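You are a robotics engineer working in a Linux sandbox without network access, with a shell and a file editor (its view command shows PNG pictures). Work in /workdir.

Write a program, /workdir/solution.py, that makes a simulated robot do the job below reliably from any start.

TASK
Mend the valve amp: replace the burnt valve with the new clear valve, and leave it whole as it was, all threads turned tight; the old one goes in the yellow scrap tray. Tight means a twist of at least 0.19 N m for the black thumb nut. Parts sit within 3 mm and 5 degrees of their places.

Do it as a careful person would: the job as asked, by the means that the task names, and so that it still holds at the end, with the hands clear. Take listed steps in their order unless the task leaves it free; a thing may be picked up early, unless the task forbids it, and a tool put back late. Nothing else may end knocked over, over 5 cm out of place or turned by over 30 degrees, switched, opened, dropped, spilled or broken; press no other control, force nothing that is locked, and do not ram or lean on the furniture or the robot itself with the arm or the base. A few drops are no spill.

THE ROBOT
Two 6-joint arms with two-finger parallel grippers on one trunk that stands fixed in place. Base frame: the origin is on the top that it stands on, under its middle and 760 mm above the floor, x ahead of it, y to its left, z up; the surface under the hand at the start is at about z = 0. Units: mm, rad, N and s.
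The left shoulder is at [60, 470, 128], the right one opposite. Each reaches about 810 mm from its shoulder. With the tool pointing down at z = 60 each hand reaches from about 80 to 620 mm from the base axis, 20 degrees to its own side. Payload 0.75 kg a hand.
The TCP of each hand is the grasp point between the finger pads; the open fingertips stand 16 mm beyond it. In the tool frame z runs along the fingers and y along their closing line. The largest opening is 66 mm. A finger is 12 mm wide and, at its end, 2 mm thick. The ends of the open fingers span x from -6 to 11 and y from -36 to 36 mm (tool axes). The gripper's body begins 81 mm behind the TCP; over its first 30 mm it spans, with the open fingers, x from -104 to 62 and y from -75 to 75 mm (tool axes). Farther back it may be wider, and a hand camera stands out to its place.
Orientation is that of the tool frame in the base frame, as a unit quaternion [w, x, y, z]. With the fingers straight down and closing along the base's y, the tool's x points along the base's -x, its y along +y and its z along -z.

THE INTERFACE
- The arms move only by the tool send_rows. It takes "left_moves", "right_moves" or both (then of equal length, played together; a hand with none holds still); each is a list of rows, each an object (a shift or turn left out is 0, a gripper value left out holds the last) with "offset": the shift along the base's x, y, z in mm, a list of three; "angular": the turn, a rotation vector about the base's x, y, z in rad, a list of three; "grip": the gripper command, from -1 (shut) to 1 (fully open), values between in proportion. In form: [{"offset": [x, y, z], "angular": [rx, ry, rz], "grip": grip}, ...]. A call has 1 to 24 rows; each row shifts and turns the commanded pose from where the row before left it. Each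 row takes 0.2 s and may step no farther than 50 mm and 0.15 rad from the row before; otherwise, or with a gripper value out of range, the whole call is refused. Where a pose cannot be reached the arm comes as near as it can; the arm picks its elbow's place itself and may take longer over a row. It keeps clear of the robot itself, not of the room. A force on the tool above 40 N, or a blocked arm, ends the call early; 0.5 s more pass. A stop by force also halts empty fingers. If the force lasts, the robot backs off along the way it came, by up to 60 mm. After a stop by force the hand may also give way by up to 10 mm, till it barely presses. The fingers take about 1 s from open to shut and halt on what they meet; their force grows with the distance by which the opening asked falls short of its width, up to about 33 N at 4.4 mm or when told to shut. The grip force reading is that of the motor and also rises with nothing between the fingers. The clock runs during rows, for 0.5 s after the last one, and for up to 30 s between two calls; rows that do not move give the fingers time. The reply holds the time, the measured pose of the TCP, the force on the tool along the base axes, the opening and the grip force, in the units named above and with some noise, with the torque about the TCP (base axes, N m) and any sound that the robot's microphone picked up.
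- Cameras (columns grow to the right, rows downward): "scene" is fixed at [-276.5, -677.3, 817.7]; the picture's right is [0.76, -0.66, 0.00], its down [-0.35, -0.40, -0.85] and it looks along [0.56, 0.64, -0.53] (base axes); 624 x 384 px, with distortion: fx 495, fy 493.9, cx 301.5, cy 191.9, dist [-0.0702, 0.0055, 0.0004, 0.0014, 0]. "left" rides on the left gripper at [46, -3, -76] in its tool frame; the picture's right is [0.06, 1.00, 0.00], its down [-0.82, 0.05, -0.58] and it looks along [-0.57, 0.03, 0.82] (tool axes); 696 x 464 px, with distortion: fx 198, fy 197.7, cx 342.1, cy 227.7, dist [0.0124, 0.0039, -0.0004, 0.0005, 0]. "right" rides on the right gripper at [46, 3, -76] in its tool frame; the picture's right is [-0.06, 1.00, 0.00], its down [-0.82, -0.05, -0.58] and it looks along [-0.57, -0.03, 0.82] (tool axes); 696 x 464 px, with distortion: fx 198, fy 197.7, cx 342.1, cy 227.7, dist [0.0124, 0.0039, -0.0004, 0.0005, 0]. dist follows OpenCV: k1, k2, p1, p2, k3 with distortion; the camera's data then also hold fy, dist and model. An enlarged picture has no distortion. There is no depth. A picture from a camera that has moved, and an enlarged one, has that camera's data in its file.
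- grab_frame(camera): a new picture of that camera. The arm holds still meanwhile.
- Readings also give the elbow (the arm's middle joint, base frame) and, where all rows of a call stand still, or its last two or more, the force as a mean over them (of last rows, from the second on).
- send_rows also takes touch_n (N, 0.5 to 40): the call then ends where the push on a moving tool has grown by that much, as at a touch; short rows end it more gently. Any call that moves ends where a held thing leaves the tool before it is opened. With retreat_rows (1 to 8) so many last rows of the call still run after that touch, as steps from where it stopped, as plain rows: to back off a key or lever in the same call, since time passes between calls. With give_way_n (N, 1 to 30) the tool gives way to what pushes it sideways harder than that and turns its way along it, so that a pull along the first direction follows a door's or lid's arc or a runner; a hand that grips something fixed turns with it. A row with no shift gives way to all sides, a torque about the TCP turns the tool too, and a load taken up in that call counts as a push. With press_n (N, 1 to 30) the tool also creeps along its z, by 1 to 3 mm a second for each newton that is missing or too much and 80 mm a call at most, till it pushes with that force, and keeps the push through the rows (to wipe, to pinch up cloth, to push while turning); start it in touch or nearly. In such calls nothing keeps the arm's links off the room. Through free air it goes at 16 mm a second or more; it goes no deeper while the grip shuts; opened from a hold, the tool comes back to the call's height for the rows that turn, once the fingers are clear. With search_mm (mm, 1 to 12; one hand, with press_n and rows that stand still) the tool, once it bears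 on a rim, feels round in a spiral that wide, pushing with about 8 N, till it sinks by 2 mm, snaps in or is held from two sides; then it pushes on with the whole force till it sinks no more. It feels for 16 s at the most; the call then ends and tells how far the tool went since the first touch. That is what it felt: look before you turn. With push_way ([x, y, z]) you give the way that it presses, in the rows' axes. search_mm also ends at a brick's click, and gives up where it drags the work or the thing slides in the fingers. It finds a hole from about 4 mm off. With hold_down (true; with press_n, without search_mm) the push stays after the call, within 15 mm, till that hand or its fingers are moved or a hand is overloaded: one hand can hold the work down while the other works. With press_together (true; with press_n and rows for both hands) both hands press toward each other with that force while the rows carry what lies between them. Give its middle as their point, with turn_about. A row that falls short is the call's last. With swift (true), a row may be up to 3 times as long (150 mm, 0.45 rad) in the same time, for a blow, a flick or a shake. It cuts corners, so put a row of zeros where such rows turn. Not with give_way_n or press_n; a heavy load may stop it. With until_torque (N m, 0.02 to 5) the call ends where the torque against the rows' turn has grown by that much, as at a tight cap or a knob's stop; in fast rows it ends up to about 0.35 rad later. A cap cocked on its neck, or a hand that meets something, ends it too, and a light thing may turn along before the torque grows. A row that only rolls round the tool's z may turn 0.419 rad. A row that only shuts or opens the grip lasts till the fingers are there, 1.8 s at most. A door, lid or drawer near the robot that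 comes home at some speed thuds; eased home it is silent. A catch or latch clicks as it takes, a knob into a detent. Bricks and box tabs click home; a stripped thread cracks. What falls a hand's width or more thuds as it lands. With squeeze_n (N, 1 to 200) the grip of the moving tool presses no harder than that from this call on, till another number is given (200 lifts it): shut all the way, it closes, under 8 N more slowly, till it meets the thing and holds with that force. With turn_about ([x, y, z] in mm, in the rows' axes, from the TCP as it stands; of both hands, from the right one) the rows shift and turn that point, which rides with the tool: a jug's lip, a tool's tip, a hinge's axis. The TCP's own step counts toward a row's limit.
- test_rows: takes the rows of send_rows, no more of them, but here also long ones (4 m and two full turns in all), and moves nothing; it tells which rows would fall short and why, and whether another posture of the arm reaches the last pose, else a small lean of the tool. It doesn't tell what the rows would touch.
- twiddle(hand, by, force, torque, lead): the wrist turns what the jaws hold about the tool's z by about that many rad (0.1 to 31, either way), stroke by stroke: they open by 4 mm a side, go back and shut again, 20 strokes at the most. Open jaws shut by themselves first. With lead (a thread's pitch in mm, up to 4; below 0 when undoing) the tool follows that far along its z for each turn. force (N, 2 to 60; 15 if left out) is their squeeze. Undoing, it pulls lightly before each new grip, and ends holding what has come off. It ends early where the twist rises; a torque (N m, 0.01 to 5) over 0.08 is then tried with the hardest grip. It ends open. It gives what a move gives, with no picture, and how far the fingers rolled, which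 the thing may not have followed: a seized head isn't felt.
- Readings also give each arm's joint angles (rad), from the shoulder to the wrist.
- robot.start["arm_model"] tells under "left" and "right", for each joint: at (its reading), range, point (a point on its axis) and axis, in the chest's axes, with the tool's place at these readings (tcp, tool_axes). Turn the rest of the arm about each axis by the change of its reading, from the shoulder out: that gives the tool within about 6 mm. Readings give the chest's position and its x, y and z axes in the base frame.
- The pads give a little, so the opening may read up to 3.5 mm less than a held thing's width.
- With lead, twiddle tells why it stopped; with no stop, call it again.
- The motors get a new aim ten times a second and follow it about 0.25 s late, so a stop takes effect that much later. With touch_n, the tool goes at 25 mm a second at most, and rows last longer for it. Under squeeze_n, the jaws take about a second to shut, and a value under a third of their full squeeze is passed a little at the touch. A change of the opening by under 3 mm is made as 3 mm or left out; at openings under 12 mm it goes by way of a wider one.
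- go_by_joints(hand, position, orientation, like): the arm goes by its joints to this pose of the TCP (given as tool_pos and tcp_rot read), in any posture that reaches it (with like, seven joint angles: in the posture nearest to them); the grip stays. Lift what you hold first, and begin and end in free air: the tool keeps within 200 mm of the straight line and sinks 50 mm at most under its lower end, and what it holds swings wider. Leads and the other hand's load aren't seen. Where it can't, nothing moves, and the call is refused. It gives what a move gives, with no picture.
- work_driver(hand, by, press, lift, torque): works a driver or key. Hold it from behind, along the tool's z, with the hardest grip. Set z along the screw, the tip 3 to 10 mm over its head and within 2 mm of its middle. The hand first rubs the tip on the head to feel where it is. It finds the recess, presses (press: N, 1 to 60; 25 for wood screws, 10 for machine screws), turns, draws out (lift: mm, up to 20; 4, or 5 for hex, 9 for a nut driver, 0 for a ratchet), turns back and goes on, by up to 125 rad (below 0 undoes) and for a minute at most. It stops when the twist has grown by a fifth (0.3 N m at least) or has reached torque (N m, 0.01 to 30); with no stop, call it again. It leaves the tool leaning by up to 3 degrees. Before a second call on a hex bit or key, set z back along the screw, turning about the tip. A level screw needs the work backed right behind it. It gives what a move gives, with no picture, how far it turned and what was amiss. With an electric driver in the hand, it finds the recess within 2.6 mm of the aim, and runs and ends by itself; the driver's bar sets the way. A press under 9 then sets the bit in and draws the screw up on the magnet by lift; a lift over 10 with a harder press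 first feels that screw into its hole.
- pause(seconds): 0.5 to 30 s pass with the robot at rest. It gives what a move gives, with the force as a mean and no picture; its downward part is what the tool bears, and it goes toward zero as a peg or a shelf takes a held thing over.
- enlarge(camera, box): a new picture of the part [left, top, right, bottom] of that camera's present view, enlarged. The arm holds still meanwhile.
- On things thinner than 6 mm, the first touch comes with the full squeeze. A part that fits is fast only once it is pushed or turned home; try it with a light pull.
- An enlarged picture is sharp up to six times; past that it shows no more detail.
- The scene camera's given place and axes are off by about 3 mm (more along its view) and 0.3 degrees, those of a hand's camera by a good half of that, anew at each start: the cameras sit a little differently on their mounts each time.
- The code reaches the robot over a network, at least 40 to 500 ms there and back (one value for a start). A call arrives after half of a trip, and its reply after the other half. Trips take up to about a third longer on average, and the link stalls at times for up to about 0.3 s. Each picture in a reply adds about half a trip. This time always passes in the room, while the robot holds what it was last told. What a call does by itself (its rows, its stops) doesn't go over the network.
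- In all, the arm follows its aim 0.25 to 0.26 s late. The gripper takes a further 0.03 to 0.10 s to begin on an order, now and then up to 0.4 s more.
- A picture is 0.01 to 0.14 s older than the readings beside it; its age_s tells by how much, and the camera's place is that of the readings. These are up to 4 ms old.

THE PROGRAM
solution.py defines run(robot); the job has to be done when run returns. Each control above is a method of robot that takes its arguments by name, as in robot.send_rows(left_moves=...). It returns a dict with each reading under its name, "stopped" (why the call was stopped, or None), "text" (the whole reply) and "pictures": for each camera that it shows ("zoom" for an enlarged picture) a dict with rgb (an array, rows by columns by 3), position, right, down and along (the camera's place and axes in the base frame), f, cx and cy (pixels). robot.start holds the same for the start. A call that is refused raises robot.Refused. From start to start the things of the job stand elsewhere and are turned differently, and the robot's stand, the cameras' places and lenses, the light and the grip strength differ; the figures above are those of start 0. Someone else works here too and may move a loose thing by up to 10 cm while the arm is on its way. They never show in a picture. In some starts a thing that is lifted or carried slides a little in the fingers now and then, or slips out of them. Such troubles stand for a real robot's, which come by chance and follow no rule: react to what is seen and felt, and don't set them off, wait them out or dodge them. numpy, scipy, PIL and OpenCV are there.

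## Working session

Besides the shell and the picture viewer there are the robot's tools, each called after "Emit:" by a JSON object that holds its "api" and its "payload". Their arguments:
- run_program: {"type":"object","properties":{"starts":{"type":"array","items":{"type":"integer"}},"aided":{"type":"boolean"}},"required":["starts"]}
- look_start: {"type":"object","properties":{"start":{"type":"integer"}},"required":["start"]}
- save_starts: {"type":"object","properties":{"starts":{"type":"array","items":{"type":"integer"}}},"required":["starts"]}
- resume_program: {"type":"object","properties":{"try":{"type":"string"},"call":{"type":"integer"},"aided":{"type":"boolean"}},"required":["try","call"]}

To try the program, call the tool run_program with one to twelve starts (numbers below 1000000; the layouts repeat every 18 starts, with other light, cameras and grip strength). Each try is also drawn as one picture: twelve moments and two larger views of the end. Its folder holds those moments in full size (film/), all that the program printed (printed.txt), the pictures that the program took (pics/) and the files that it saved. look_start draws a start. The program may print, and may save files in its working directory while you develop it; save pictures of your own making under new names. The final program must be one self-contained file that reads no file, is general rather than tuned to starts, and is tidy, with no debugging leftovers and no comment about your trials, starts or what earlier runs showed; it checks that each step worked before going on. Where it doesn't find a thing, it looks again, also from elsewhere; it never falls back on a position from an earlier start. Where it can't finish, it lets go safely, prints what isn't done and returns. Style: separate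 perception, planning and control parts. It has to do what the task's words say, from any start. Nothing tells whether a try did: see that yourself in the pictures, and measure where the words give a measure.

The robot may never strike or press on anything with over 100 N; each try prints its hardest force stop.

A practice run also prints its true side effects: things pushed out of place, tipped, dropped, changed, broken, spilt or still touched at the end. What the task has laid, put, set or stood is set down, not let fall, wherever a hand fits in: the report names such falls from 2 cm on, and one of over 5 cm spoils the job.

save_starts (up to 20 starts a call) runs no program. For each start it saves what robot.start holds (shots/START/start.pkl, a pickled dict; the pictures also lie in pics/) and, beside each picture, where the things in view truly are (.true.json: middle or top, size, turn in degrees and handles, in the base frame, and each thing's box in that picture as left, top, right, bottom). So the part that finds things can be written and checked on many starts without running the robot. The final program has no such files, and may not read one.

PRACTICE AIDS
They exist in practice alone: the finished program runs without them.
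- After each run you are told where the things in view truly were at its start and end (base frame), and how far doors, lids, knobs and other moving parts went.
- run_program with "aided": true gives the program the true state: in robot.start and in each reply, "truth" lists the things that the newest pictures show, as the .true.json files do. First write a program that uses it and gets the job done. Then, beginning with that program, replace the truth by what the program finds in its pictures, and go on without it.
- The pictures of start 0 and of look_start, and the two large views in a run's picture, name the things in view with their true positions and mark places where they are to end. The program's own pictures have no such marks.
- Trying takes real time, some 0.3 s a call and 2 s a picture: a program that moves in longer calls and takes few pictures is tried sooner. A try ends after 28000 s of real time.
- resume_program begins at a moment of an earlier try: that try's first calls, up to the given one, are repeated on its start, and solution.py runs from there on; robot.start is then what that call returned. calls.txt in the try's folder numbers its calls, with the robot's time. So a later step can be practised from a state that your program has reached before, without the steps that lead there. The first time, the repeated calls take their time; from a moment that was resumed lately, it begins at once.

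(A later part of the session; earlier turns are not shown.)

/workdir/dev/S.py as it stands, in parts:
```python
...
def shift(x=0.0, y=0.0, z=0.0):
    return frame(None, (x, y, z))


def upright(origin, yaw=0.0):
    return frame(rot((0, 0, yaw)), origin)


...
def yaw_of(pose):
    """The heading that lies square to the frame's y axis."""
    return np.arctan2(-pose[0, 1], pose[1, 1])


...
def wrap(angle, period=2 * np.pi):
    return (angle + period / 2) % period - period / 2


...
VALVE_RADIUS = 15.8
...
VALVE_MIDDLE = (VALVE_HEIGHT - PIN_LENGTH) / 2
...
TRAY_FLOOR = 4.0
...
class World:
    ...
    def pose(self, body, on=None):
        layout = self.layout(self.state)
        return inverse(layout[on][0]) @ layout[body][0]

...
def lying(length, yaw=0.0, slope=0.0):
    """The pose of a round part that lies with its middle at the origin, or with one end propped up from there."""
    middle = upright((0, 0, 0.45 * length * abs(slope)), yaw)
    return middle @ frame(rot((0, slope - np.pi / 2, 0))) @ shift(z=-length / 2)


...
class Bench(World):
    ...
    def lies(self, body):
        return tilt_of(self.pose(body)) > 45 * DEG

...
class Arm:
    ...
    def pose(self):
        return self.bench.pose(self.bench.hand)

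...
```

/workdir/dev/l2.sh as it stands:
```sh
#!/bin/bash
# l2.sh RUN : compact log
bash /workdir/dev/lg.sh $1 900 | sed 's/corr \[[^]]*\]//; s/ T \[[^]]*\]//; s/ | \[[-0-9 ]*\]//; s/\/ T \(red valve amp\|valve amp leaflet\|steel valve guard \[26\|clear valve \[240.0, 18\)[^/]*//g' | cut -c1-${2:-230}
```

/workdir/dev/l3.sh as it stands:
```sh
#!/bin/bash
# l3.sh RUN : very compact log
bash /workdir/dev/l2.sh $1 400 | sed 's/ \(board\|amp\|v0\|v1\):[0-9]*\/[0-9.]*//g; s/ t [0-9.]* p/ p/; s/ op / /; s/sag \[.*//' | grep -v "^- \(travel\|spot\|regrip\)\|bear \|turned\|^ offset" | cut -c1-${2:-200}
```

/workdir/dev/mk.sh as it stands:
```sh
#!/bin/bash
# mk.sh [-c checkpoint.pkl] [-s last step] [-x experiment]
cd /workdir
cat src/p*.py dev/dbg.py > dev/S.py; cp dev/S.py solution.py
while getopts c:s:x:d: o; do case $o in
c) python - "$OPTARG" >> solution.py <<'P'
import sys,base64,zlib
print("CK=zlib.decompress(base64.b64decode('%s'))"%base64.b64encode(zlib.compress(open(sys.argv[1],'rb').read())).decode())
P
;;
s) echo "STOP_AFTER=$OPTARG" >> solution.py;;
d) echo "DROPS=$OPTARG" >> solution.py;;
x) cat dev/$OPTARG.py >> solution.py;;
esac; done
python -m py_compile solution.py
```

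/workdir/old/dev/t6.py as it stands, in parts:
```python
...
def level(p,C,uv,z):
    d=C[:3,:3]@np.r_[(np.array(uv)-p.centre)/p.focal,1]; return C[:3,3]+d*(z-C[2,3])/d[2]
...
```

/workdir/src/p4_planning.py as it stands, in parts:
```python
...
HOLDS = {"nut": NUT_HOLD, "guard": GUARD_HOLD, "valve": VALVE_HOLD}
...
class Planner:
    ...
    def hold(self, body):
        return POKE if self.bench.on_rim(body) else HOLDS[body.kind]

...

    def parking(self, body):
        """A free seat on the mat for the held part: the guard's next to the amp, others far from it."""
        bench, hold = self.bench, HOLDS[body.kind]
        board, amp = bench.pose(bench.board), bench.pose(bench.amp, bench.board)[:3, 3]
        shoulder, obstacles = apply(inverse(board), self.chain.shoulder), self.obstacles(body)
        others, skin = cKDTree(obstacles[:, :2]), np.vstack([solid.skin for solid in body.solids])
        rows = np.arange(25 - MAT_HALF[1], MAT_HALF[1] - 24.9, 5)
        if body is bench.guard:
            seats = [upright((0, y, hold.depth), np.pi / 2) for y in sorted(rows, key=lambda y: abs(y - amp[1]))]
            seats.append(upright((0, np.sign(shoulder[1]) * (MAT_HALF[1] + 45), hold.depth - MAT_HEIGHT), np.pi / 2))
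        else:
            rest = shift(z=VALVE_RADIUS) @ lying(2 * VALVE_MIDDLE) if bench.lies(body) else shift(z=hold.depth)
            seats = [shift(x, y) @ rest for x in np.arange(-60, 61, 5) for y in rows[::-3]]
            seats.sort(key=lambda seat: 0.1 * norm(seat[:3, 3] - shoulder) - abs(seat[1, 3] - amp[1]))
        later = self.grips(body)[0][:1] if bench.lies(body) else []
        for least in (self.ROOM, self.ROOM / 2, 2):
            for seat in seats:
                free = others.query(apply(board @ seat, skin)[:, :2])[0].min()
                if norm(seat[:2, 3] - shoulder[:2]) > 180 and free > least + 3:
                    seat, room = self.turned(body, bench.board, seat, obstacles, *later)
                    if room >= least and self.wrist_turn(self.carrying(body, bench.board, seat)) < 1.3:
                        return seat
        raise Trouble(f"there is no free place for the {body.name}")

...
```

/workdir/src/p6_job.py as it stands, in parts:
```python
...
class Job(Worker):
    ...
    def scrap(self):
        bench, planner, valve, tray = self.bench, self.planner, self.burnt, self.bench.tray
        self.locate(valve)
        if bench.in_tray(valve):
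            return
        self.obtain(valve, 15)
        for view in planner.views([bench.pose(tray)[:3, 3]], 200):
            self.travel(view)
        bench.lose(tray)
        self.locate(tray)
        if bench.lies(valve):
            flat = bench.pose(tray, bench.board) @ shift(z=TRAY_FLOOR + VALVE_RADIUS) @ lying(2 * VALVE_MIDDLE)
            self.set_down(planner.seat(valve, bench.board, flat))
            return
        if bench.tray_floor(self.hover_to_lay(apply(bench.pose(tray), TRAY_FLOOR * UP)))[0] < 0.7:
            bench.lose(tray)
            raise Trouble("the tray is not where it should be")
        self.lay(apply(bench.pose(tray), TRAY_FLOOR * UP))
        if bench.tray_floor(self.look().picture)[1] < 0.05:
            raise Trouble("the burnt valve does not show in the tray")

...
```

View /workdir/runs/060_start105/film.png

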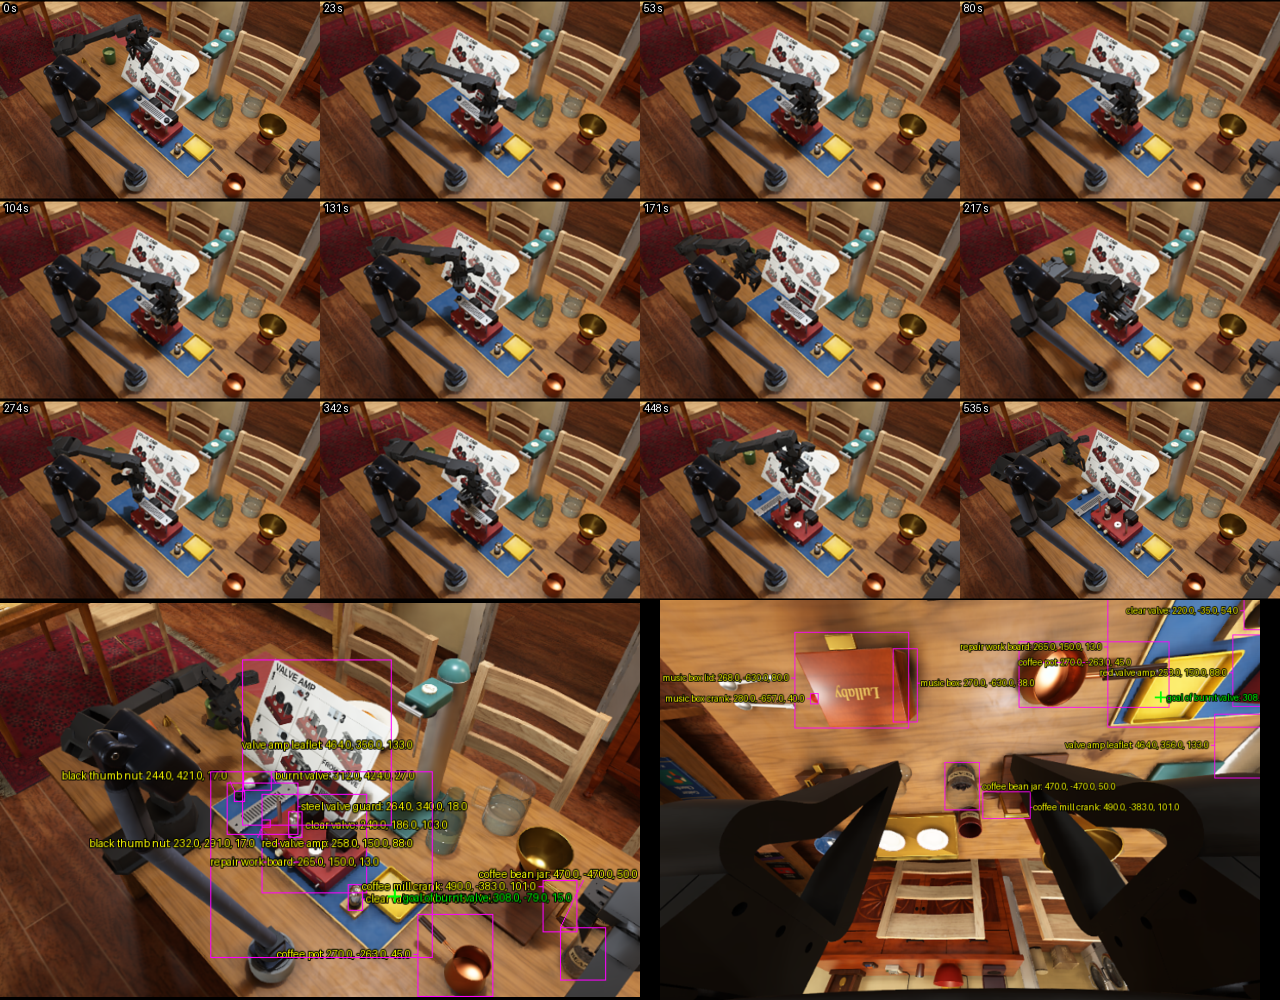

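```bash
cd /workdir && bash dev/l3.sh 061_start107 230 | awk '/STEP 6/{exit} {print}' | cut -c1-230 | head -130
```

```text
== STEP 5 pull and scrap the burnt valve call 242
#243 look guard:180/0.99 nut0:33/0.88 nut1:33/0.88 new:20/0.65 | hand [-15.1 3.6 322.3 -0.7 -0.4 -0.1] 
 not shown burnt 81/0.42
 patches burnt ['[330 -60 28]', '[272 -25 28]', '[267 -60 28]', '[360 -72 28]']
 not shown burnt 52/0.40
 not shown burnt 55/0.35
 not shown burnt 42/0.33
 not shown burnt 39/0.44
#249 10r [-157.4 -184.3 -44.4] 0.01 p [89.4 -28.8 287.7] J6 1.447 F [1.4 8.2 -3.9] 65.7 0.0
#250 look guard:159/0.79 nut0:34/0.91 nut1:34/0.82 new:28/0.71 | hand [-174.4 -177.3 275.3 -0.3 -34.5 -0.4] 
 not shown burnt 70/0.10
 patches burnt ['[322 -65 28]', '[285 102 78]', '[344 -212 17]', '[334 -252 17]']
 not shown burnt 61/0.52
 not shown burnt 63/0.46
 not shown burnt 50/0.40
 not shown burnt 52/0.38
#256 8r [159.6 46.7 1.6] 0.00 p [250.4 19.6 288.4] J6 1.199 F [-1.9 7.8 -4.8] 65.7 0.0
#257 look guard:160/0.96 nut0:34/0.94 nut1:28/0.96 new:20/0.60 | hand [-15.1 -128.8 277.0 0.3 -15.3 0.9] 
 not shown burnt 100/0.05
 patches burnt ['[327 -65 28]', '[249 23 28]', '[269 -35 28]', '[359 -67 28]']
 not shown burnt 71/0.54
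 not shown burnt 75/0.25
 not shown burnt 69/0.39
 not shown burnt 78/0.49
#263 4r [-52.6 -3.1 0.2] -0.01 p [199.3 15.3 287.0] J6 1.271 F [-0.4 1.0 0.2] 65.7 0.1
#264 look guard:140/0.99 nut0:34/0.91 nut1:34/0.97 new:23/0.61 | hand [-66.3 -132.9 276.4 -0.2 -5.1 -0.4] 
 not shown burnt 89/0.06
 patches burnt ['[354 -67 28]', '[322 -65 28]', '[237 10 28]', '[184 13 28]']
 not shown burnt 62/0.52
 not shown burnt 61/0.43
 not shown burnt 78/0.36
#270 5r [-76.0 4.4 5.1] 0.00 p [123.2 16.6 289.9] J6 1.438 F [2.3 -9.2 3.9] 65.7 0.0
#271 look guard:31/1.00 new:24/0.71 | hand [-142.3 -131.5 279.8 0.3 -0.1 -0.0] 
 not shown burnt 73/0.14
 patches burnt ['[324 -62 28]', '[364 -67 28]', '[290 99 78]', '[124 10 17]']
 not shown burnt 52/0.52
 not shown burnt 60/0.52
 not shown burnt 59/0.51
 not shown burnt 79/0.11
#277 10r [203.7 131.1 -4.1] -0.01 p [326.0 151.2 291.8] J6 0.876 F [-3.7 4.6 -4.1] 65.7 0.1
#278 look guard:184/0.99 nut0:34/0.85 nut1:34/0.88 new:15/0.53 | hand [59.9 2.0 281.4 -0.2 -0.1 -0.4] 
 not shown burnt 97/0.13
 patches burnt ['[329 -60 28]', '[269 -45 28]', '[362 -57 28]', '[367 183 28]']
 confirm True [321.5 -63.5 31.3 -98.7 -0.6 -148.0] mid [347.5 -62.7 42.2] / T clear valve [220.0, -35.0, 54.0] -90.0 0 / T burnt valve [335.0, -72.0, 40.0] -31.0 70 
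- reach
#281 2r [-1.7 2.0 1.3] 0.00 p [326.5 150.5 290.7] J6 0.876 F [3.0 -4.3 2.6] 65.7 0.0
#282 8r [0.0 0.0 0.0] -3.09 p [326.3 151.5 289.9] J6 -2.206 F [1.2 -2.1 0.4] 65.7 0.0
#283 14r [15.0 -221.4 -175.5] -0.18 p [340.3 -65.0 101.5] J6 -2.227 F [5.7 -8.3 1.2] 65.7 0.0
#284 1r [0.0 0.0 0.0] 0.00 g46 p [340.0 -64.6 101.9] J6 -2.232 F [4.9 -7.1 0.7] 45.6 0.0
#285 look burnt:59/0.53 new:52/0.85 | hand [74.5 -213.5 92.4 -17.3 -1.0 172.9] 
#286 look burnt:189/0.76 new:12/0.00 | hand [74.5 -213.5 92.1 -17.2 -1.0 173.0] 
#287 2r [5.7 -6.8 -17.8] -0.02 p [340.6 -70.9 94.2] J6 -2.265 F [-5.1 7.4 -0.9] 45.6 0.1
#288 8r [-0.8 3.9 -53.9] 0.00 p [341.5 -69.7 47.7] J6 -2.286 F [0.6 -1.4 1.7] 45.6 0.0
#289 look burnt:101/0.69 new:58/0.76 | hand [75.9 -218.9 38.2 -17.5 0.2 171.6] 
#290 2r [2.7 -4.6 26.1] 0.01 p [341.6 -70.3 49.9] J6 -2.286 F [-0.2 -0.3 -2.9] 45.6 0.1
#291 2r [0.1 1.8 -9.9] 0.00 p [343.0 -68.6 49.4] J6 -2.274 F [-1.3 2.7 -0.9] 45.6 0.0
#292 2r [-1.2 -1.8 0.5] -0.01 p [342.0 -70.5 51.0] J6 -2.283 F [-3.2 5.2 -0.9] 45.6 0.0
#293 2r [0.2 2.8 -10.4] 0.01 p [341.8 -69.3 49.3] J6 -2.281 F [-3.6 7.0 -0.8] 45.6 0.0
 settled [0.6 -0.4 0.7 -0.3 -0.0 0.1] beside 0.65 
#294 1r [0.0 0.0 0.0] 0.00 g0 squeeze_n=200 p [342.6 -68.9 48.9] J6 -2.276 F [-2.2 4.6 0.8] 27.4 33.0
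- lift
#295 5r [2.7 -3.1 39.5] 0.01 p [345.8 -73.0 74.5] J6 -2.265 F [5.0 -9.2 0.3] 27.4 32.8
#296 2r [2.2 -2.2 30.9] 0.00 p [346.8 -75.1 99.9] J6 -2.255 F [-0.1 -0.4 -2.8] 27.4 33.2
#297 look burnt:70/0.49 new:24/0.75 | hand [81.3 -223.9 90.7 -18.6 -1.1 171.7]  | held [47.2 -226.3 69.1 99.9 0.1 149.0] grip [7.1 -2.5 39.7 23.3 66.1 -19.5] / T burnt valve [340.0, -77.0, 91.0] -31.0 69
#298 5r [-3.8 6.6 152.7] 0.00 p [348.9 -74.8 251.2] J6 -2.231 F [2.1 -2.9 -1.0] 27.4 33.2
#299 6r [0.0 0.0 0.0] 1.87 p [347.6 -73.9 265.2] J6 -0.010 F [0.8 -2.4 1.6] 27.4 33.1
#300 6r [-46.3 -2.2 -61.8] -0.06 p [301.0 -74.8 198.4] J6 0.002 F [4.2 -9.3 1.0] 27.4 32.7
#301 look burnt:71/0.59 | hand [35.5 -222.9 188.4 -17.8 -7.9 -66.2]  | held [51.4 -258.8 181.0 -62.2 -67.3 -36.5] grip [6.7 -2.3 39.3 23.2 66.2 -19.5] / T burnt valve [306.0, -83.0, 190.0] -153.0 90
 tray True [47.0 -231.4 0.3 -0.1 0.1 1.4]
!! TROUBLE Trouble the hand can't get the burnt valve to its place
- retreat
#302 6r [0.0 0.0 53.1] 0.00 p [300.4 -73.4 246.3] J6 0.000 F [-2.3 3.6 -0.5] 27.4 32.5 {'left hand out of reach, approached as far as the arm can': 'row 5 (row 5: the arm is stretched; short by 7.0 mm and 0.0 rad)'}
#303 go_by_joints p [300.9 -73.5 234.4] J6 0.000 F [-0.4 2.9 -0.1] 27.4 33.3 
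- survey
#304 2r [-0.4 3.5 28.5] -0.00 p [300.7 -72.9 250.7] J6 0.002 F [3.5 -9.4 3.2] 27.4 33.2
#305 3r [0.0 0.0 0.0] 0.92 p [299.6 -71.9 251.0] J6 1.025 F [-0.3 0.5 -2.1] 27.4 32.7
#306 10r [-52.9 228.8 70.1] 0.13 p [249.0 152.1 336.8] J6 1.038 F [2.8 -4.4 2.7] 27.4 33.1
 discover True [274.0 155.5 11.5 0.1 -0.1 1.6] [0.1 -0.3 -0.1 0.0 0.0 0.0] [-2.0 -0.1 -0.1 1.3 0.3 -0.3]
== STEP 5 pull and scrap the burnt valve call 307
#308 2r [1.5 -5.3 -2.2] 0.00 p [249.1 152.1 336.5] J6 1.038 F [-1.2 1.2 -0.6] 27.4 33.3
#309 3r [0.0 0.0 0.0] -1.04 p [249.5 150.7 336.2] J6 0.014 F [-0.2 -2.6 2.2] 27.4 32.8
#310 12r [55.9 -214.6 -129.0] -0.11 p [306.0 -61.4 190.2] J6 0.005 F [4.6 -9.2 1.3] 27.4 32.9
#311 look burnt:71/0.65 | hand [40.7 -209.9 180.5 -17.7 -7.9 -65.0]  | held [57.3 -245.3 173.2 -61.3 -67.5 -35.2] grip [6.5 -2.2 39.1 23.0 66.0 -19.5] / T burnt valve [311.0, -70.0, 183.0] -153.0 90
 tray True [47.1 -227.9 0.3 -0.1 0.1 1.4]
#312 3r [0.9 3.1 69.0] 0.01 p [305.4 -60.4 255.6] J6 0.003 F [-1.0 0.5 -3.8] 27.4 33.2
#313 4r [0.0 0.0 0.0] -1.47 p [305.8 -60.5 260.6] J6 -1.618 F [2.5 -4.7 -0.5] 27.4 32.8
#314 13r [14.7 -15.2 -211.9] -0.01 p [322.0 -69.8 62.1] J6 -1.799 F [0.5 -1.2 0.9] 27.4 33.0
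#315 look burnt:72/0.65 | hand [57.7 -219.3 54.0 -26.3 6.8 -148.8]  | held [25.5 -241.7 47.3 -109.0 -30.6 -109.4] grip [6.5 -2.2 39.2 23.0 66.0 -19.5] / T burnt valve [315.0, -78.0, 57.0] -60.0 91
#316 3r [-2.2 -0.8 -21.5] -0.01 p [319.7 -70.1 41.8] J6 -1.838 F [0.7 -1.4 1.8] 27.4 33.2
#317 5r [0.2 0.1 -8.8] 0.00 p [319.5 -70.5 35.2] J6 -1.850 F [-1.9 3.6 4.3] 27.4 33.3
- release
#319 1r [0.0 0.0 0.0] 0.00 g46 p [320.3 -71.2 37.8] J6 -1.845 F [0.9 -1.3 2.2] 46.1 0.0
#320 8r [1.3 -0.2 72.7] 0.01 p [320.5 -71.5 98.9] J6 -1.775 F [-0.4 1.3 -2.7] 46.4 0.1
#321 look burnt:49/0.24 | hand [55.9 -220.7 90.8 -27.4 6.6 -149.0] 
#322 look burnt:147/0.10 | hand [55.8 -220.7 90.6 -27.3 6.5 -149.1] 
 not shown burnt 147/0.10
#323 look burnt:49/0.16 | hand [55.8 -220.8 90.5 -27.3 6.5 -149.1] 
#324 look burnt:144/0.09 | hand [55.7 -220.7 90.5 -27.3 6.5 -149.1] 
 not shown burnt 144/0.09
!! TROUBLE Trouble the burnt valve is not where it should be
- retreat
#325 11r [0.0 0.0 103.2] 0.00 p [322.4 -75.3 219.1] J6 -1.630 F [-5.5 9.1 -3.5] 46.4 0.1
#326 go_by_joints p [323.0 -75.3 211.8] J6 -1.630 F [0.1 -1.6 2.0] 46.4 0.1 
- survey
#327 1r [0.0 0.0 0.0] 0.00 g66 p [322.9 -75.5 208.3] J6 -1.630 F [2.5 -3.9 2.6] 66.0 0.0
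#328 2r [-1.5 -0.3 7.3] -0.00 p [322.9 -75.5 208.4] J6 -1.630 F [1.4 -2.8 1.0] 66.0 0.1
#329 7r [0.0 0.0 0.0] 2.34 p [322.8 -75.2 210.9] J6 1.030 F [1.4 -2.3 1.3] 66.0 0.1
#330 11r [-77.2 233.4 116.9] 0.02 p [246.2 154.8 333.5] J6 1.042 F [2.8 -4.1 2.2] 66.0 0.1
 discover True [274.1 155.4 11.4 0.1 -0.1 1.6] [0.1 -0.2 -0.1 0.0 0.0 0.0] [-2.0 -0.1 -0.1 1.3 0.3 -0.2]
== STEP 5 pull and scrap the burnt valve call 331
#332 look guard:181/1.00 nut0:33/0.88 nut1:34/0.94 new:20/0.80 | hand [-20.7 6.1 323.3 -0.9 -0.2 -0.2] 
 not shown burnt 47/0.32
 patches burnt ['[320 -98 27]', '[265 -70 27]', '[273 -20 27]', '[293 -230 16]']
 confirm True [313.7 -99.5 28.1 -108.5 -35.5 -104.9] mid [336.4 -82.8 27.1] / T clear valve [220.0, -35.0, 54.0] -90.0 0 / T burnt valve [319.0, -88.0, 30.0] 126.0 92
```

```bash
cd /workdir && cat src/p1_geometry.py | sed -n 1,110p; cat src/p2_parts.py
```

```text
"""Mend the valve amp: guard off, burnt valve to the scrap tray, new valve in, guard and nuts back.

Units are mm, rad, N and s. Poses are 4 x 4 matrices, twists are (shift, turn) six-vectors.
"""
from contextlib import suppress

import cv2
import numpy as np
from numpy.linalg import norm
from scipy.ndimage import gaussian_filter1d
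from scipy.spatial import ConvexHull, cKDTree
from scipy.spatial.transform import Rotation

DEG = np.pi / 180
UP = np.array([0.0, 0.0, 1.0])


class Trouble(Exception):
    """A step did not work."""


# ======================================================================================
# Geometry
# ======================================================================================

def rot(vector):
    return cv2.Rodrigues(np.array(vector, float))[0]


def rotvec(matrix):
    return Rotation.from_matrix(matrix).as_rotvec()


def frame(rotation=None, origin=(0, 0, 0)):
    pose = np.eye(4)
    pose[:3, 3] = origin
    if rotation is not None:
        pose[:3, :3] = rotation
    return pose


def quaternion_frame(quaternion, origin):
    return frame(Rotation.from_quat(np.roll(quaternion, -1)).as_matrix(), origin)


def quaternion_of(pose):
    return np.roll(Rotation.from_matrix(pose[:3, :3]).as_quat(), 1)


def axes_frame(axes, origin):
    return frame(Rotation.from_matrix(np.array(axes, float).T).as_matrix(), origin)


def shift(x=0.0, y=0.0, z=0.0):
    return frame(None, (x, y, z))


def upright(origin, yaw=0.0):
    return frame(rot((0, 0, yaw)), origin)


def small(twist):
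    return frame(rot(twist[3:]), twist[:3])


def inverse(pose):
    return frame(pose[:3, :3].T, -pose[:3, :3].T @ pose[:3, 3])


def apply(pose, points):
    return np.asarray(points, float) @ pose[:3, :3].T + pose[:3, 3]


def gap(start, goal):
    """The shift and turn, in base axes, that lead from one pose to another."""
    return np.r_[goal[:3, 3] - start[:3, 3], rotvec(goal[:3, :3] @ start[:3, :3].T)]


def moved(pose, twist):
    return frame(rot(twist[3:]) @ pose[:3, :3], pose[:3, 3] + twist[:3])


def twist_map(pose):
    """Maps a twist in a frame's own axes to the same motion about the base's origin."""
    result = np.zeros((6, 6))
    result[:3, :3] = result[3:, 3:] = pose[:3, :3]
    result[:3, 3:] = np.cross(pose[:3, 3], pose[:3, :3].T).T
    return result


def yaw_of(pose):
    """The heading that lies square to the frame's y axis."""
    return np.arctan2(-pose[0, 1], pose[1, 1])


def tilt_of(pose):
    return np.arccos(min(abs(pose[2, 2]), 1.0))


def raised(pose, height):
    return shift(z=height) @ pose


def heading_way(yaw):
    return np.array([np.cos(yaw), np.sin(yaw), 0.0])


def spread(sideways, height, tilt=0.0, yaw=0.0):
    """The standard deviations of a pose, given in mm and degrees."""
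    return np.array([sideways, sideways, height, tilt * DEG, tilt * DEG, yaw * DEG])


# ======================================================================================
# The parts: their shapes, each in its own frame with z up
# ======================================================================================

class Solid:
    """A convex piece of a part, or a flat marking on it.

    The cue says how its outline stands out in a picture (None: it only hides other things);
    clear is how far from that outline, in mm, no other edge can be taken for it.
    Only an opaque solid hides what lies behind it.
    """

    def __init__(self, points, cue=None, clear=0.0, opaque=True):
        self.points, self.cue, self.clear, self.opaque = np.array(points, float), cue, clear, opaque
        self.planes, self.skin = None, self.points
        if np.ptp(self.points[:, 2]) > 0:
            hull = ConvexHull(self.points)
            self.planes = np.unique(hull.equations.round(5), axis=0)
            steps = np.ceil(np.ptp(self.points, axis=0).max() / 5)
            mixes = [(a, b, steps - a - b) for a in np.arange(steps + 1) for b in np.arange(steps + 1 - a)]
            skin = (np.array(mixes) / steps @ self.points[hull.simplices]).reshape(-1, 3)
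            self.skin = skin[np.unique(np.round(skin / 5), axis=0, return_index=True)[1]]


def box(half_x, half_y, heights, at=(0, 0), radius=0.0):
    """The corners of a box whose upright edges may be rounded."""
    angles = np.radians([a + b for a in (0, 90, 180, 270) for b in (1, 30, 60, 89)])
    ways = np.column_stack([np.cos(angles), np.sin(angles)])
    rim = at + np.sign(ways) * (half_x - radius, half_y - radius) + radius * ways
    return [(x, y, z) for x, y in np.unique(rim, axis=0) for z in heights]


def soft_box(half_x, half_y, heights, at, radius):
    """The corners of a box whose upright and upper edges are rounded."""
    points = box(half_x, half_y, heights[:1], at, radius)
    for angle in np.radians([0, 30, 60, 90]):
        inset = radius * (1 - np.cos(angle))
        points += box(half_x - inset, half_y - inset, [heights[1] - radius * (1 - np.sin(angle))], at, radius - inset)
    return points


def lathe(profile, at=(0, 0)):
    angles = np.arange(32) * np.pi / 16
    return [(at[0] + r * np.cos(a), at[1] + r * np.sin(a), z) for r, z in profile for a in angles]


def cylinder(radius, heights, at=(0, 0)):
    return lathe([(radius, z) for z in heights], at)


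MAT_HALF = (95.4, 295.1)
MAT_HEIGHT = 11.0
BLOCK_AT = (-44.8, -185.0)
BLOCK_HEIGHT = 14.1
CHASSIS_HALF = (69.95, 114.75)
CHASSIS_HEIGHT = 50.3
STUDS = ((-25.0, -92.0), (-25.0, 92.0))
STUD_HEIGHT = 153.0
SOCKETS = ((-25.0, -36.0), (-25.0, 36.0))
SOCKET_HEIGHT = 62.5
GUARD_AT = (-25.0, 0.0)
GUARD_HALF = (23.9, 105.85)
GUARD_HEIGHT = 141.0
GUARD_PLATE = 2.2
GUARD_DEPTH = 13.0
SLOT_PITCH = 9.0
NUT_RADIUS = 12.25
NUT_HEIGHT = 12.0
THREAD_LENGTH = 6.0
THREAD_PITCH = 1.0
VALVE_RADIUS = 15.8
GLASS_RADIUS = 14.45
VALVE_HEIGHT = 68.0
PIN_LENGTH = 11.5
CONTACT_LENGTH = 8.5
VALVE_MIDDLE = (VALVE_HEIGHT - PIN_LENGTH) / 2
TRAY_HALF = (51.0, 51.0)
TRAY_FLOOR = 4.0
TRAY_HEIGHT = 20.0

BOARD = [Solid(box(*MAT_HALF, [0]), "blue", 60),
         Solid(box(23.9, 23.9, [0, BLOCK_HEIGHT], BLOCK_AT), "warm", 15)]
AMP = [Solid(soft_box(*CHASSIS_HALF, [7.7, CHASSIS_HEIGHT], (0, 0), 3), "red", 60),
       Solid(box(7, 100, [14, 34], (-77, 0))),
       *(Solid(box(20.5, 31.6, [CHASSIS_HEIGHT, 95.1], (43, y), 1), "dark", 4) for y in (-55, 55)),
       *(Solid(soft_box(25, 21.7, [CHASSIS_HEIGHT, 101], (43, y), 6)) for y in (-55, 55)),
       *(Solid(cylinder(17.1, [CHASSIS_HEIGHT, SOCKET_HEIGHT], at)) for at in SOCKETS),
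       *(Solid(cylinder(17.1, [SOCKET_HEIGHT], at), "light", 4) for at in SOCKETS),
       *(Solid(cylinder(4.6, [SOCKET_HEIGHT], at), "dark", 2.5) for at in SOCKETS),
       *(Solid(cylinder(5.4, [CHASSIS_HEIGHT, GUARD_HEIGHT - 3], at), "any", 3) for at in STUDS),
       *(Solid(cylinder(3, [GUARD_HEIGHT - 3, STUD_HEIGHT - 1.5], at)) for at in STUDS),
       *(Solid(cylinder(2.05, [STUD_HEIGHT], at), "light", 1.5) for at in STUDS)]
GUARD = [Solid(box(*GUARD_HALF, [-GUARD_PLATE, 0]), "any", 8),
         Solid(box(GUARD_HALF[0], 80, [-GUARD_DEPTH, -GUARD_PLATE])),
         *(Solid(box(15.92, 1.94, [0], (0, SLOT_PITCH * i)), "dark", 2.5) for i in range(-7, 8))]
NUT = [Solid(cylinder(NUT_RADIUS, [0, NUT_HEIGHT]), "any", 6),
       Solid(cylinder(NUT_RADIUS, [NUT_HEIGHT]), "any", 3),
       Solid(cylinder(3.2, [NUT_HEIGHT]), "dark", 3)]
BULB = [(13, 15), (GLASS_RADIUS, 17.5), (GLASS_RADIUS, 56), (12.5, 63), (3, VALVE_HEIGHT)]
VALVE = [Solid(cylinder(VALVE_RADIUS, [0, 15]), "dark", 4),
         Solid(lathe(BULB), "any", 4)]
CLEAR_VALVE = [VALVE[0],
               Solid(lathe(BULB), "any", 3, opaque=False),
               Solid(lathe([(12, 51), *BULB[2:]])),
               Solid(cylinder(8.8, [23.5, 50.5]), "any", 1.5)]
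TRAY = [Solid(box(*TRAY_HALF, [0, TRAY_FLOOR])),
        *(Solid(box(2, TRAY_HALF[1], [0, TRAY_HEIGHT], (side * (TRAY_HALF[0] - 2), 0))) for side in (-1, 1)),
        *(Solid(box(TRAY_HALF[0], 2, [0, TRAY_HEIGHT], (0, side * (TRAY_HALF[1] - 2)))) for side in (-1, 1))]
```

```bash
cd /workdir && sed -n 110,166p src/p1_geometry.py; cat src/p3_search.py
```

```text
    return np.array([sideways, sideways, height, tilt * DEG, tilt * DEG, yaw * DEG])


def wrap(angle, period=2 * np.pi):
    return (angle + period / 2) % period - period / 2


def pointing_down(point, yaw, lean=0.0):
    """A tool pose with the camera behind the fingers, which lean forward along the heading."""
    return frame(rot((0, 0, yaw)) @ rot((0, np.pi - lean, 0)), point)


class Chain:
    """The kinematics of one arm, from the robot's own description of it."""

    def __init__(self, start, side):
        model = start["arm_model"][side]
        chest = axes_frame(start["chest axes"], start["chest position"])
        self.live = [i for i, axis in enumerate(model["axis"]) if norm(axis) > 0.5]
        self.zero = np.array(model["at"])[self.live]
        self.limits = np.array(model["range"])[self.live]
        self.points = apply(chest, np.array(model["point"])[self.live])
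        axes = np.array(model["axis"])[self.live] @ chest[:3, :3].T
        self.axes = axes / norm(axes, axis=1, keepdims=True)
        self.tool = chest @ axes_frame(model["tool_axes"], model["tcp"])
        self.shoulder = self.points[1]

    def forward(self, joints):
        """The tool's pose, and each joint's twist about the base's origin as a column."""
        pose, axes, points = np.eye(4), [], []
        for axis, point, angle in zip(self.axes, self.points, joints - self.zero):
            axes.append(pose[:3, :3] @ axis)
            points.append(apply(pose, point))
            turn = rot(axis * angle)
            pose = pose @ frame(turn, point - turn @ point)
        return pose @ self.tool, np.hstack([np.cross(points, axes), axes]).T

    def solve(self, goal, joints):
        """The joint angles next to the given ones that reach the goal, or None."""
        for _ in range(25):
            pose, twists = self.forward(joints)
            error = gap(pose, goal)
            if norm(error[:3]) < 0.01 and norm(error[3:]) < 5e-5:
                return joints
            twists[:3] += np.cross(twists[3:].T, pose[:3, 3]).T
            step = np.linalg.lstsq(twists, error, rcond=None)[0]
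            joints = joints + step * min(1.0, 0.4 / norm(step))
        return None

    def torques(self, joints, force):
        """The joint torques (N m) with which the tool exerts this force."""
        pose, twists = self.forward(joints)
        return (twists[:3].T + np.cross(twists[3:].T, pose[:3, 3])) @ force / 1000

    def allows(self, joints, margin=0.05):
        return joints is not None and bool(np.all((joints > self.limits[:, 0] + margin)
                                                  & (joints < self.limits[:, 1] - margin)))


class Plan:
    """A level slice of the room around a point, as one picture shows it."""

    def __init__(self, picture, camera, centre, reach, cell, blocked=None):
        steps = np.arange(-reach, reach + 0.1, cell)
        self.cell, self.points = cell, centre + np.stack(np.meshgrid(steps, steps, [0.0]), -1)[:, :, 0]
        seen = apply(inverse(camera @ picture.lens), self.points)
        self.pixels = picture.project(seen).astype(np.float32)
        self.valid = picture.shows(seen, 0)
        if blocked:
            self.valid[self.valid.copy()] = ~blocked(self.points[self.valid])

    def of(self, image):
        values = cv2.remap(image.astype(np.float32), self.pixels[..., 0], self.pixels[..., 1], cv2.INTER_LINEAR)
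        return values * self.valid

    def within(self, pose, half):
        return np.all(abs(apply(inverse(pose), self.points)[..., :2]) < half, axis=-1)

    def find(self, values, half, band, count=1):
        """The best places for a rectangle (or a disc, given one radius) high in value, with a low band round it."""
        size = int((norm(half) + band) / self.cell)
        grid = np.stack(np.meshgrid(*[np.arange(-size, size + 1) * self.cell] * 2), -1)
        yaws = np.arange(0, np.pi, 3 * DEG) if len(half) == 2 else [0.0]
        scores = []
        for yaw in yaws:
            local = abs(grid @ rot((0, 0, yaw))[:2, :2]) if len(half) == 2 else norm(grid, axis=-1, keepdims=True)
            outside = (local - half).max(-1)
            kernel = ((outside < 0) * 2.0 - (outside < band)) / (outside < 0).sum()
            scores.append(cv2.filter2D(values.astype(np.float32), -1, kernel, borderType=cv2.BORDER_CONSTANT))
        turns, best = np.argmax(scores, axis=0), np.max(scores, axis=0)
        places = []
        for _ in range(count):
            at = np.unravel_index(np.argmax(best), best.shape)
            places.append((float(best[at]), upright(self.points[at], yaws[turns[at]])))
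            best[norm(self.points - self.points[at], axis=-1) < 1.7 * max(half)] = -np.inf
        return places


def by_score(rated):
    """The items of (score, item) pairs, best first."""
    return [item for _, item in sorted(rated, key=lambda pair: -pair[0])]


def find_mats(picture, camera, blocked=None):
    """The scores and poses, up to a half turn, of what looks like a blue mat with something red on it."""
    plan, over = (Plan(picture, camera, (300, 0, MAT_HEIGHT + z), 750, 6, blocked) for z in (0, CHASSIS_HEIGHT))
    red = over.of(picture.mask("red"))
    return [(score, pose) for score, pose in plan.find(plan.of(picture.mask("blue")), MAT_HALF, 60, 3)
            if score > 0.08 and red[over.within(pose, np.subtract(MAT_HALF, 20))].mean() > 0.02]


class Sign:
    """How a loose part shows from above: as a patch of a colour, so far over its support.

    The part has one of the given poses on that patch, shifted by up to reach. It counts as found
    where the given share of its outline lies on edges, in a picture with the given zoom.
    """

    def __init__(self, colour, half, height, poses, reach, doubt, share, zoom=3.0):
        self.colour, self.half, self.height = colour, half, height
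        self.poses, self.reach, self.doubt, self.share, self.zoom = poses, reach, doubt, share, zoom


def lying(length, yaw=0.0, slope=0.0):
    """The pose of a round part that lies with its middle at the origin, or with one end propped up from there."""
    middle = upright((0, 0, 0.45 * length * abs(slope)), yaw)
    return middle @ frame(rot((0, slope - np.pi / 2, 0))) @ shift(z=-length / 2)


FALLEN_NUTS = [shift(z=-8.0), *(raised(lying(NUT_HEIGHT, yaw * DEG), NUT_RADIUS - 8.0) for yaw in range(0, 360, 15))]
FALLEN_VALVES = [lying(VALVE_HEIGHT, yaw * DEG, slope * DEG) @ shift(z=18)
                 for yaw in range(0, 360, 8) for slope in (-22, 0, 22, 42)]
SIGNS = {
    "nut": Sign("dark", (NUT_RADIUS + 3,), 8.0, FALLEN_NUTS, 7.5, spread(2.5, 3, 4), 0.66, 5.5),
    "guard": Sign("grey", GUARD_HALF, GUARD_DEPTH, [shift()], 6, spread(4, 6, 8, 4), 0.68),
    "valve": Sign("dark", (VALVE_RADIUS + 3,), VALVE_RADIUS, FALLEN_VALVES, 21, (5, 2, 3, 4 * DEG, 10 * DEG, 0), 0.54),
}


class Bench(World):
    """The world of this job: a board with the amp, a spare valve and the scrap tray on it."""

    GRIP_PLAY = np.array([0.4, 0, 1.0, 0, 0.6 * DEG, 0])

    def __init__(self, chain, mount):
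        super().__init__(chain, mount)
        self.board, self.amp = self.add("board", BOARD), self.add("amp", AMP)
        self.guard, self.tray = self.add("guard", GUARD), self.add("tray", TRAY)
        self.nuts = [self.add("thumb nut", NUT) for _ in STUDS]
        self.valves = [self.add("fitted valve", VALVE) for _ in SOCKETS]
        self.spare = self.add("new valve", CLEAR_VALVE)
        self.taken_from = None

    @property
    def held(self):
        return next((body for body in self.parts if body.parent is self.hand), None)

    def take(self, body):
        """From now on the part goes with the hand, midway between the fingers."""
        self.taken_from, seat = (body.parent, self.pose(body, body.parent)), self.pose(body, self.hand)
        seat[1, 3] = seat[1, 2] * (seat[:3, 2] @ seat[:3, 3])
        self.put(body, self.hand, seat, spread(0.2, 0.5, 0.4, 0.5 * (body is self.guard)))

    def lose(self, body):
        """Gives a part up for lost. What is left of its estimate is the place where it last rested."""
        body.last_seen = self.middle(body)
        rest = self.taken_from if body is self.held else (body.parent, self.pose(body, body.parent))
        self.put(body, *rest, spread(0, 0))
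        body.located = False

    def lies(self, body):
        return tilt_of(self.pose(body)) > 45 * DEG

    def on_rim(self, body):
        return body.kind == "nut" and body is not self.held and self.lies(body)

    def middle(self, body, on=None):
        return apply(self.pose(body, on), {"valve": VALVE_MIDDLE, "nut": NUT_HEIGHT / 2}.get(body.kind, 0) * UP)

    def offset(self, body, seat):
        """How far a part lies beside and over a seat on the amp, and by how much it is turned from it."""
        pose = inverse(seat) @ self.pose(body, self.amp)
        turn = norm(rotvec(pose[:3, :3])) if body is self.guard else tilt_of(pose)
        return norm(pose[:2, 3]), pose[2, 3], turn

    def sits(self, body, seat, height=11.0):
        """Whether a part is on a seat of the amp, or at most so far over it."""
        beside, over, turn = self.offset(body, seat)
        return body is not self.held and beside < 4 and over < height and turn < 10 * DEG

    def in_tray(self, body):
        middle = self.middle(body, self.tray)
        return body is not self.held and np.all(abs(middle[:2]) < np.subtract(TRAY_HALF, 15)) and middle[2] < 28

    def blocked(self, picture, by_parts=False):
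        """A test for the points that the fingers hide in the present view, and the parts too if asked."""
        layout = self.layout(self.state)
        if by_parts:
            return lambda points: Fit(self, picture).hidden(points, layout, margin=2.0)
        return lambda points: self.behind_fingers(apply(inverse(layout[self.camera][0]), points))

    def plan(self, picture, centre, reach, cell, by_parts=False):
        return Plan(picture, self.pose(self.camera), centre, reach, cell, self.blocked(picture, by_parts))

    def update(self, picture):
        """Follows all located parts in a new picture."""
        for body in (self.board, self.amp):
            self.loosen(body, spread(0.15, 0, 0, 0.03))
        if self.guard.parent is self.amp:
            self.loosen(self.guard, spread(0.6, 0, 0, 0.25))
        if self.held:
            play = twist_map(inverse(self.held.seat)) * self.GRIP_PLAY
            self.cov[self.held.slot, self.held.slot] += play @ play.T
        fit = self.check_slide(self.check_hand(Fit(self, picture).track()))
        fit.accept()
        if self.guard.located and self.guard.parent is not self.amp:
            self.count_slots(picture)
        return fit

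    def check_hand(self, fit):
        """The fit, or a clearly better one that has the hand farther off its expected place."""
        before, (count, share) = self.snapshot(), fit.agreement(self.board, self.amp)
        if count > 40 and share < 0.6:
            self.loosen(self.hand, 5 * self.HAND_ERROR)
            freer = Fit(self, fit.picture).track()
            if freer.agreement(self.board, self.amp)[1] > 0.75:
                return freer
            self.restore(before)
        return fit

    def check_slide(self, fit):
        """The fit, or a clearly better one that has the held part slid along the fingers."""
        before, body = self.snapshot(), self.held
        if body and not fit.shows(body, 0.8):
            seat, doubt = self.pose(body, self.hand), spread(0.2, 1.5, 0.4, 0.5 * (body is self.guard))
            guesses = [[(body, self.hand, raised(seat, way), doubt)] for way in (-3, 2, 5, 8)]
            share, slid = fit.agreement(body)[1], self.choose(fit.picture, guesses, [body])
            if slid.shows(body, share + 0.12):
                return slid
            self.restore(before)
        return fit

    def count_slots(self, picture):
        """The guard also fits a picture when it is placed whole slots off; this moves it to where it fits best."""
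        seat, rated = self.guard.seat, []
        for slots in range(-3, 4):
            self.guard.seat, fit = seat @ shift(y=slots * SLOT_PITCH), Fit(self, picture)
            fit.match(2)
            rated.append((fit.score(self.guard) + 5 * (slots == 0), self.guard.seat))
        self.guard.seat = by_score(rated)[0]

    def choose(self, picture, guesses, judged):
        """Tries each guess, a list of arguments for put, and keeps the one that fits the picture best."""
        before, trials = self.snapshot(), []
        for guess in guesses:
            self.restore(before)
            for placing in guess:
                self.put(*placing)
            fit = Fit(self, picture).track()
            trials.append((fit.score(*judged), (fit, self.snapshot())))
        fit, best = by_score(trials)[0]
        self.restore(best)
        return fit

    def mats(self, picture):
        return by_score(find_mats(picture, self.pose(self.camera), self.blocked(picture)))

    def find_amp(self, picture, mat):
        """The pose of the red chassis on or at this mat, up to a half turn, or None."""
        plan = self.plan(picture, mat[:3, 3] + CHASSIS_HEIGHT * UP, 420, 3)
        red = plan.of(picture.mask("red")) * plan.within(mat, np.add(MAT_HALF, 30))
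        score, pose = plan.find(red, CHASSIS_HALF, 25)[0]
        return raised(pose, -CHASSIS_HEIGHT) if score > 0.08 else None

    def untouched(self):
        """The placings of all parts as they are before the repair."""
        return [(self.guard, self.amp, shift(*GUARD_AT, GUARD_HEIGHT), spread(0.5, 0.05, 0.05, 0.25)),
                (self.spare, self.board, shift(*BLOCK_AT, BLOCK_HEIGHT), spread(0.5, 0.1)),
                *((nut, self.amp, shift(*at, GUARD_HEIGHT), spread(0.1, 0.1)) for nut, at in zip(self.nuts, STUDS)),
                *((valve, self.amp, shift(*at, SOCKET_HEIGHT), spread(0.1, 0.2, 0.3))
                  for valve, at in zip(self.valves, SOCKETS))]

    def discover(self, picture):
        """Locates the board and the amp in a view from above. True if they are seen beyond doubt."""
        if self.amp.located:
            fit = Fit(self, picture).track()
            if fit.shows(BOARD[0], 0.65) and fit.shows(AMP[0], 0.65):
                fit.accept()
                return True
        parts = [] if self.amp.located else self.untouched()
        turns = [upright((0, 0, 0), yaw) for yaw in (0, np.pi)]
        for mat in self.mats(picture):
            amp, before = self.find_amp(picture, mat), self.snapshot()
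            if amp is None:
                continue
            guesses = [[(self.board, None, mat @ first, spread(30, 2, 0.1, 4)),
                        (self.amp, self.board, inverse(mat @ first) @ amp @ second, spread(12, 0.1, 0.03, 3)), *parts]
                       for first in turns for second in turns]
            fit = self.choose(picture, guesses, self.bodies)
            if fit.shows(self.board, 0.65) and fit.shows(self.amp) and (not parts or fit.shows(self.guard, 0.6)):
                fit.accept()
                return True
            self.restore(before)
        return False

    def on_board(self, pose):
        """A pose at the mat's height as a seat on the board, lowered to the table where it is beside the mat."""
        seat = inverse(self.pose(self.board)) @ pose
        return seat if np.all(abs(seat[:2, 3]) < np.add(MAT_HALF, 5)) else raised(seat, -MAT_HEIGHT)

    def tray_colour(self, picture, plan):
        """Where a plan has the tray's colour. Off the mat, only a pure yellow tells it from wood."""
        pale = picture.mask("warm") | picture.mask("glaring") & ~picture.mask("blue")
        return np.where(plan.within(self.pose(self.board), MAT_HALF), plan.of(pale), plan.of(picture.mask("yellow")))

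    def find_tray(self, picture):
        """Locates the tray, if most of it is in view."""
        self.tray.located, board = False, self.pose(self.board)
        plan = self.plan(picture, board[:3, 3] + 15 * UP, 440, 3.5, by_parts=True)
        yellow = self.tray_colour(picture, plan) * plan.within(board, np.add(MAT_HALF, 130))
        score, pose = plan.find(yellow + 0.5 * ~plan.valid, TRAY_HALF, 20)[0]
        if score > 0.47:
            self.put(self.tray, self.board, self.on_board(raised(pose, -15)), spread(0, 0))
        return self.tray.located

    def tray_floor(self, picture):
        """The shares of the tray's floor, as far as it is in view, that are yellow and that something dark covers."""
        tray = self.pose(self.tray)
        plan = self.plan(picture, tray[:3, 3] + (TRAY_HEIGHT + 3) * UP, 70, 2, by_parts=True)
        floor = plan.within(tray, np.subtract(TRAY_HALF, 6)) & plan.valid
        if not floor.any():
            return 0.0, 0.0
        light = plan.of(picture.rgb.max(-1))[floor]
        return self.tray_colour(picture, plan)[floor].mean(), np.mean(light < 0.35 * np.percentile(light, 70))

    def supports(self, body):
        """The level tops that a loose part may lie on, each with its half size."""
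        tops = [(self.board, shift(-60), np.add(MAT_HALF, (90, 150))),
                (self.amp, shift(z=CHASSIS_HEIGHT), CHASSIS_HALF), (self.guard, shift(), GUARD_HALF)]
        if body is self.guard:
            tops = [tops[0], (self.amp, shift(z=GUARD_HEIGHT - GUARD_DEPTH), np.add(CHASSIS_HALF, 30))]
        return [(top, self.pose(top) @ at, half) for top, at, half in tops if top.located and top is not self.held]

    def patches(self, body, picture):
        """The patches of a picture that are likeliest to be a lost part, as poses on the board."""
        sign, rated = SIGNS[body.kind], []
        mask, hidden = picture.mask(sign.colour), self.blocked(picture, by_parts=True)
        for top, surface, half in self.supports(body):
            plan = self.plan(picture, surface[:3, 3] + sign.height * UP, max(half) + max(sign.half) + 20, 2.5)
            for score, patch in plan.find(plan.of(mask), sign.half, 6, 40):
                point = patch[:3, 3]
                if score > 0.15 and np.all(abs(apply(inverse(surface), point)[:2]) < half) and not hidden(point[None]):
                    seat = self.on_board(patch) if top is self.board else inverse(self.pose(self.board)) @ patch
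                    rated.append((score - norm((point - body.last_seen)[:2]) / 1000, seat))
        return by_score(rated)[:4]

    def recognise(self, body, patch, picture):
        """Locates a lost part, if a close picture shows it at this patch. On other parts, a nut can only lie flat."""
        sign, before, rated = SIGNS[body.kind], self.snapshot(), []
        for pose in sign.poses[:1] if body.kind == "nut" and patch[2, 3] > sign.height + 5 else sign.poses:
            self.put(body, self.board, patch @ pose, sign.doubt)
            contrast, way = Fit(self, picture).slide(body, sign.reach)
            rated.append((contrast, shift(*way @ self.pose(self.board)[:3, :3]) @ body.seat))
        self.restore(before)
        return self.confirm([(body, self.board, seat, sign.doubt) for seat in by_score(rated)[:3]], picture, sign.share)

    def recall(self, body, picture):
        """Locates a lost part, if a close picture shows it where it last rested."""
        return self.confirm([(body, body.parent, body.seat, spread(2, 2, 2, 2 * (body is self.guard)))], picture, 0.58)

    def confirm(self, placings, picture, share):
        body, before = placings[0][0], self.snapshot()
        fit = self.choose(picture, [[placing] for placing in placings], [body])
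        mixed_up = body.kind == "valve" and self.lies(body) and self.sooty(picture, body) == (body is self.spare)
        if fit.shows(body, share) and fit.agreement(body)[0] > 40 and not mixed_up:
            fit.accept()
        else:
            self.restore(before)
        return body.located

    def light_on(self, picture, body, points):
        """The logarithm of the brightness at a grid of points on a part."""
        pose = inverse(self.pose(self.camera) @ picture.lens) @ self.pose(body)
        return CUES["light"](picture.colours(picture.project(apply(pose, points))))

    def gloss(self, picture, valve):
        """How strongly the top of a valve mirrors the room: a good valve's does, a burnt one's is dull."""
        dome = [lathe([(radius, VALVE_HEIGHT - 0.03 * radius ** 2)]) for radius in np.arange(3, 12.1, 0.5)]
        light = self.light_on(picture, valve, dome)
        return float(np.mean(abs(light[2:] - light[:-2])) + np.mean(abs(light - np.roll(light, 1, axis=1))))

    def sooty(self, picture, valve):
        """Whether a lying valve is much darker at its waist than at its top, as a burnt one is."""
        light = self.light_on(picture, valve, [[(13, y, z + d) for y in range(-6, 7) for d in range(-4, 5)]
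                                               for z in (32, 56)])
        waist, top = np.median(light, axis=1)
        return waist < top - 0.45
```

```bash
cd /workdir && python - <<'E'
import re
def sub(f,a,b):
    s=open(f).read(); assert s.count(a)==1,(f,a,s.count(a)); open(f,'w').write(s.replace(a,b))
sub('src/p4_planning.py','''    def parking(self, body):
''','''    def rest(self, body):
        """How the held part rests on level ground at the origin: if it lies, then with the fingers level."""
        if not self.bench.lies(body):
            return shift(z=HOLDS[body.kind].depth)
        roll = wrap(yaw_of(self.bench.pose(self.bench.hand, body)), np.pi)
        return shift(z=VALVE_RADIUS) @ lying(2 * VALVE_MIDDLE) @ upright((0, 0, 0), -roll)

    def parking(self, body):
''')
sub('src/p4_planning.py','''            rest = shift(z=VALVE_RADIUS) @ lying(2 * VALVE_MIDDLE) if bench.lies(body) else shift(z=hold.depth)
''','''            rest = self.rest(body)
''')
sub('src/p6_job.py','''            flat = bench.pose(tray, bench.board) @ shift(z=TRAY_FLOOR + VALVE_RADIUS) @ lying(2 * VALVE_MIDDLE)
''','''            flat = bench.pose(tray, bench.board) @ shift(z=TRAY_FLOOR) @ planner.rest(valve)
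''')
E
bash dev/mk.sh -c runs/057_start105/ck319.pkl -s 5 && echo ok
```

```text
ok
```

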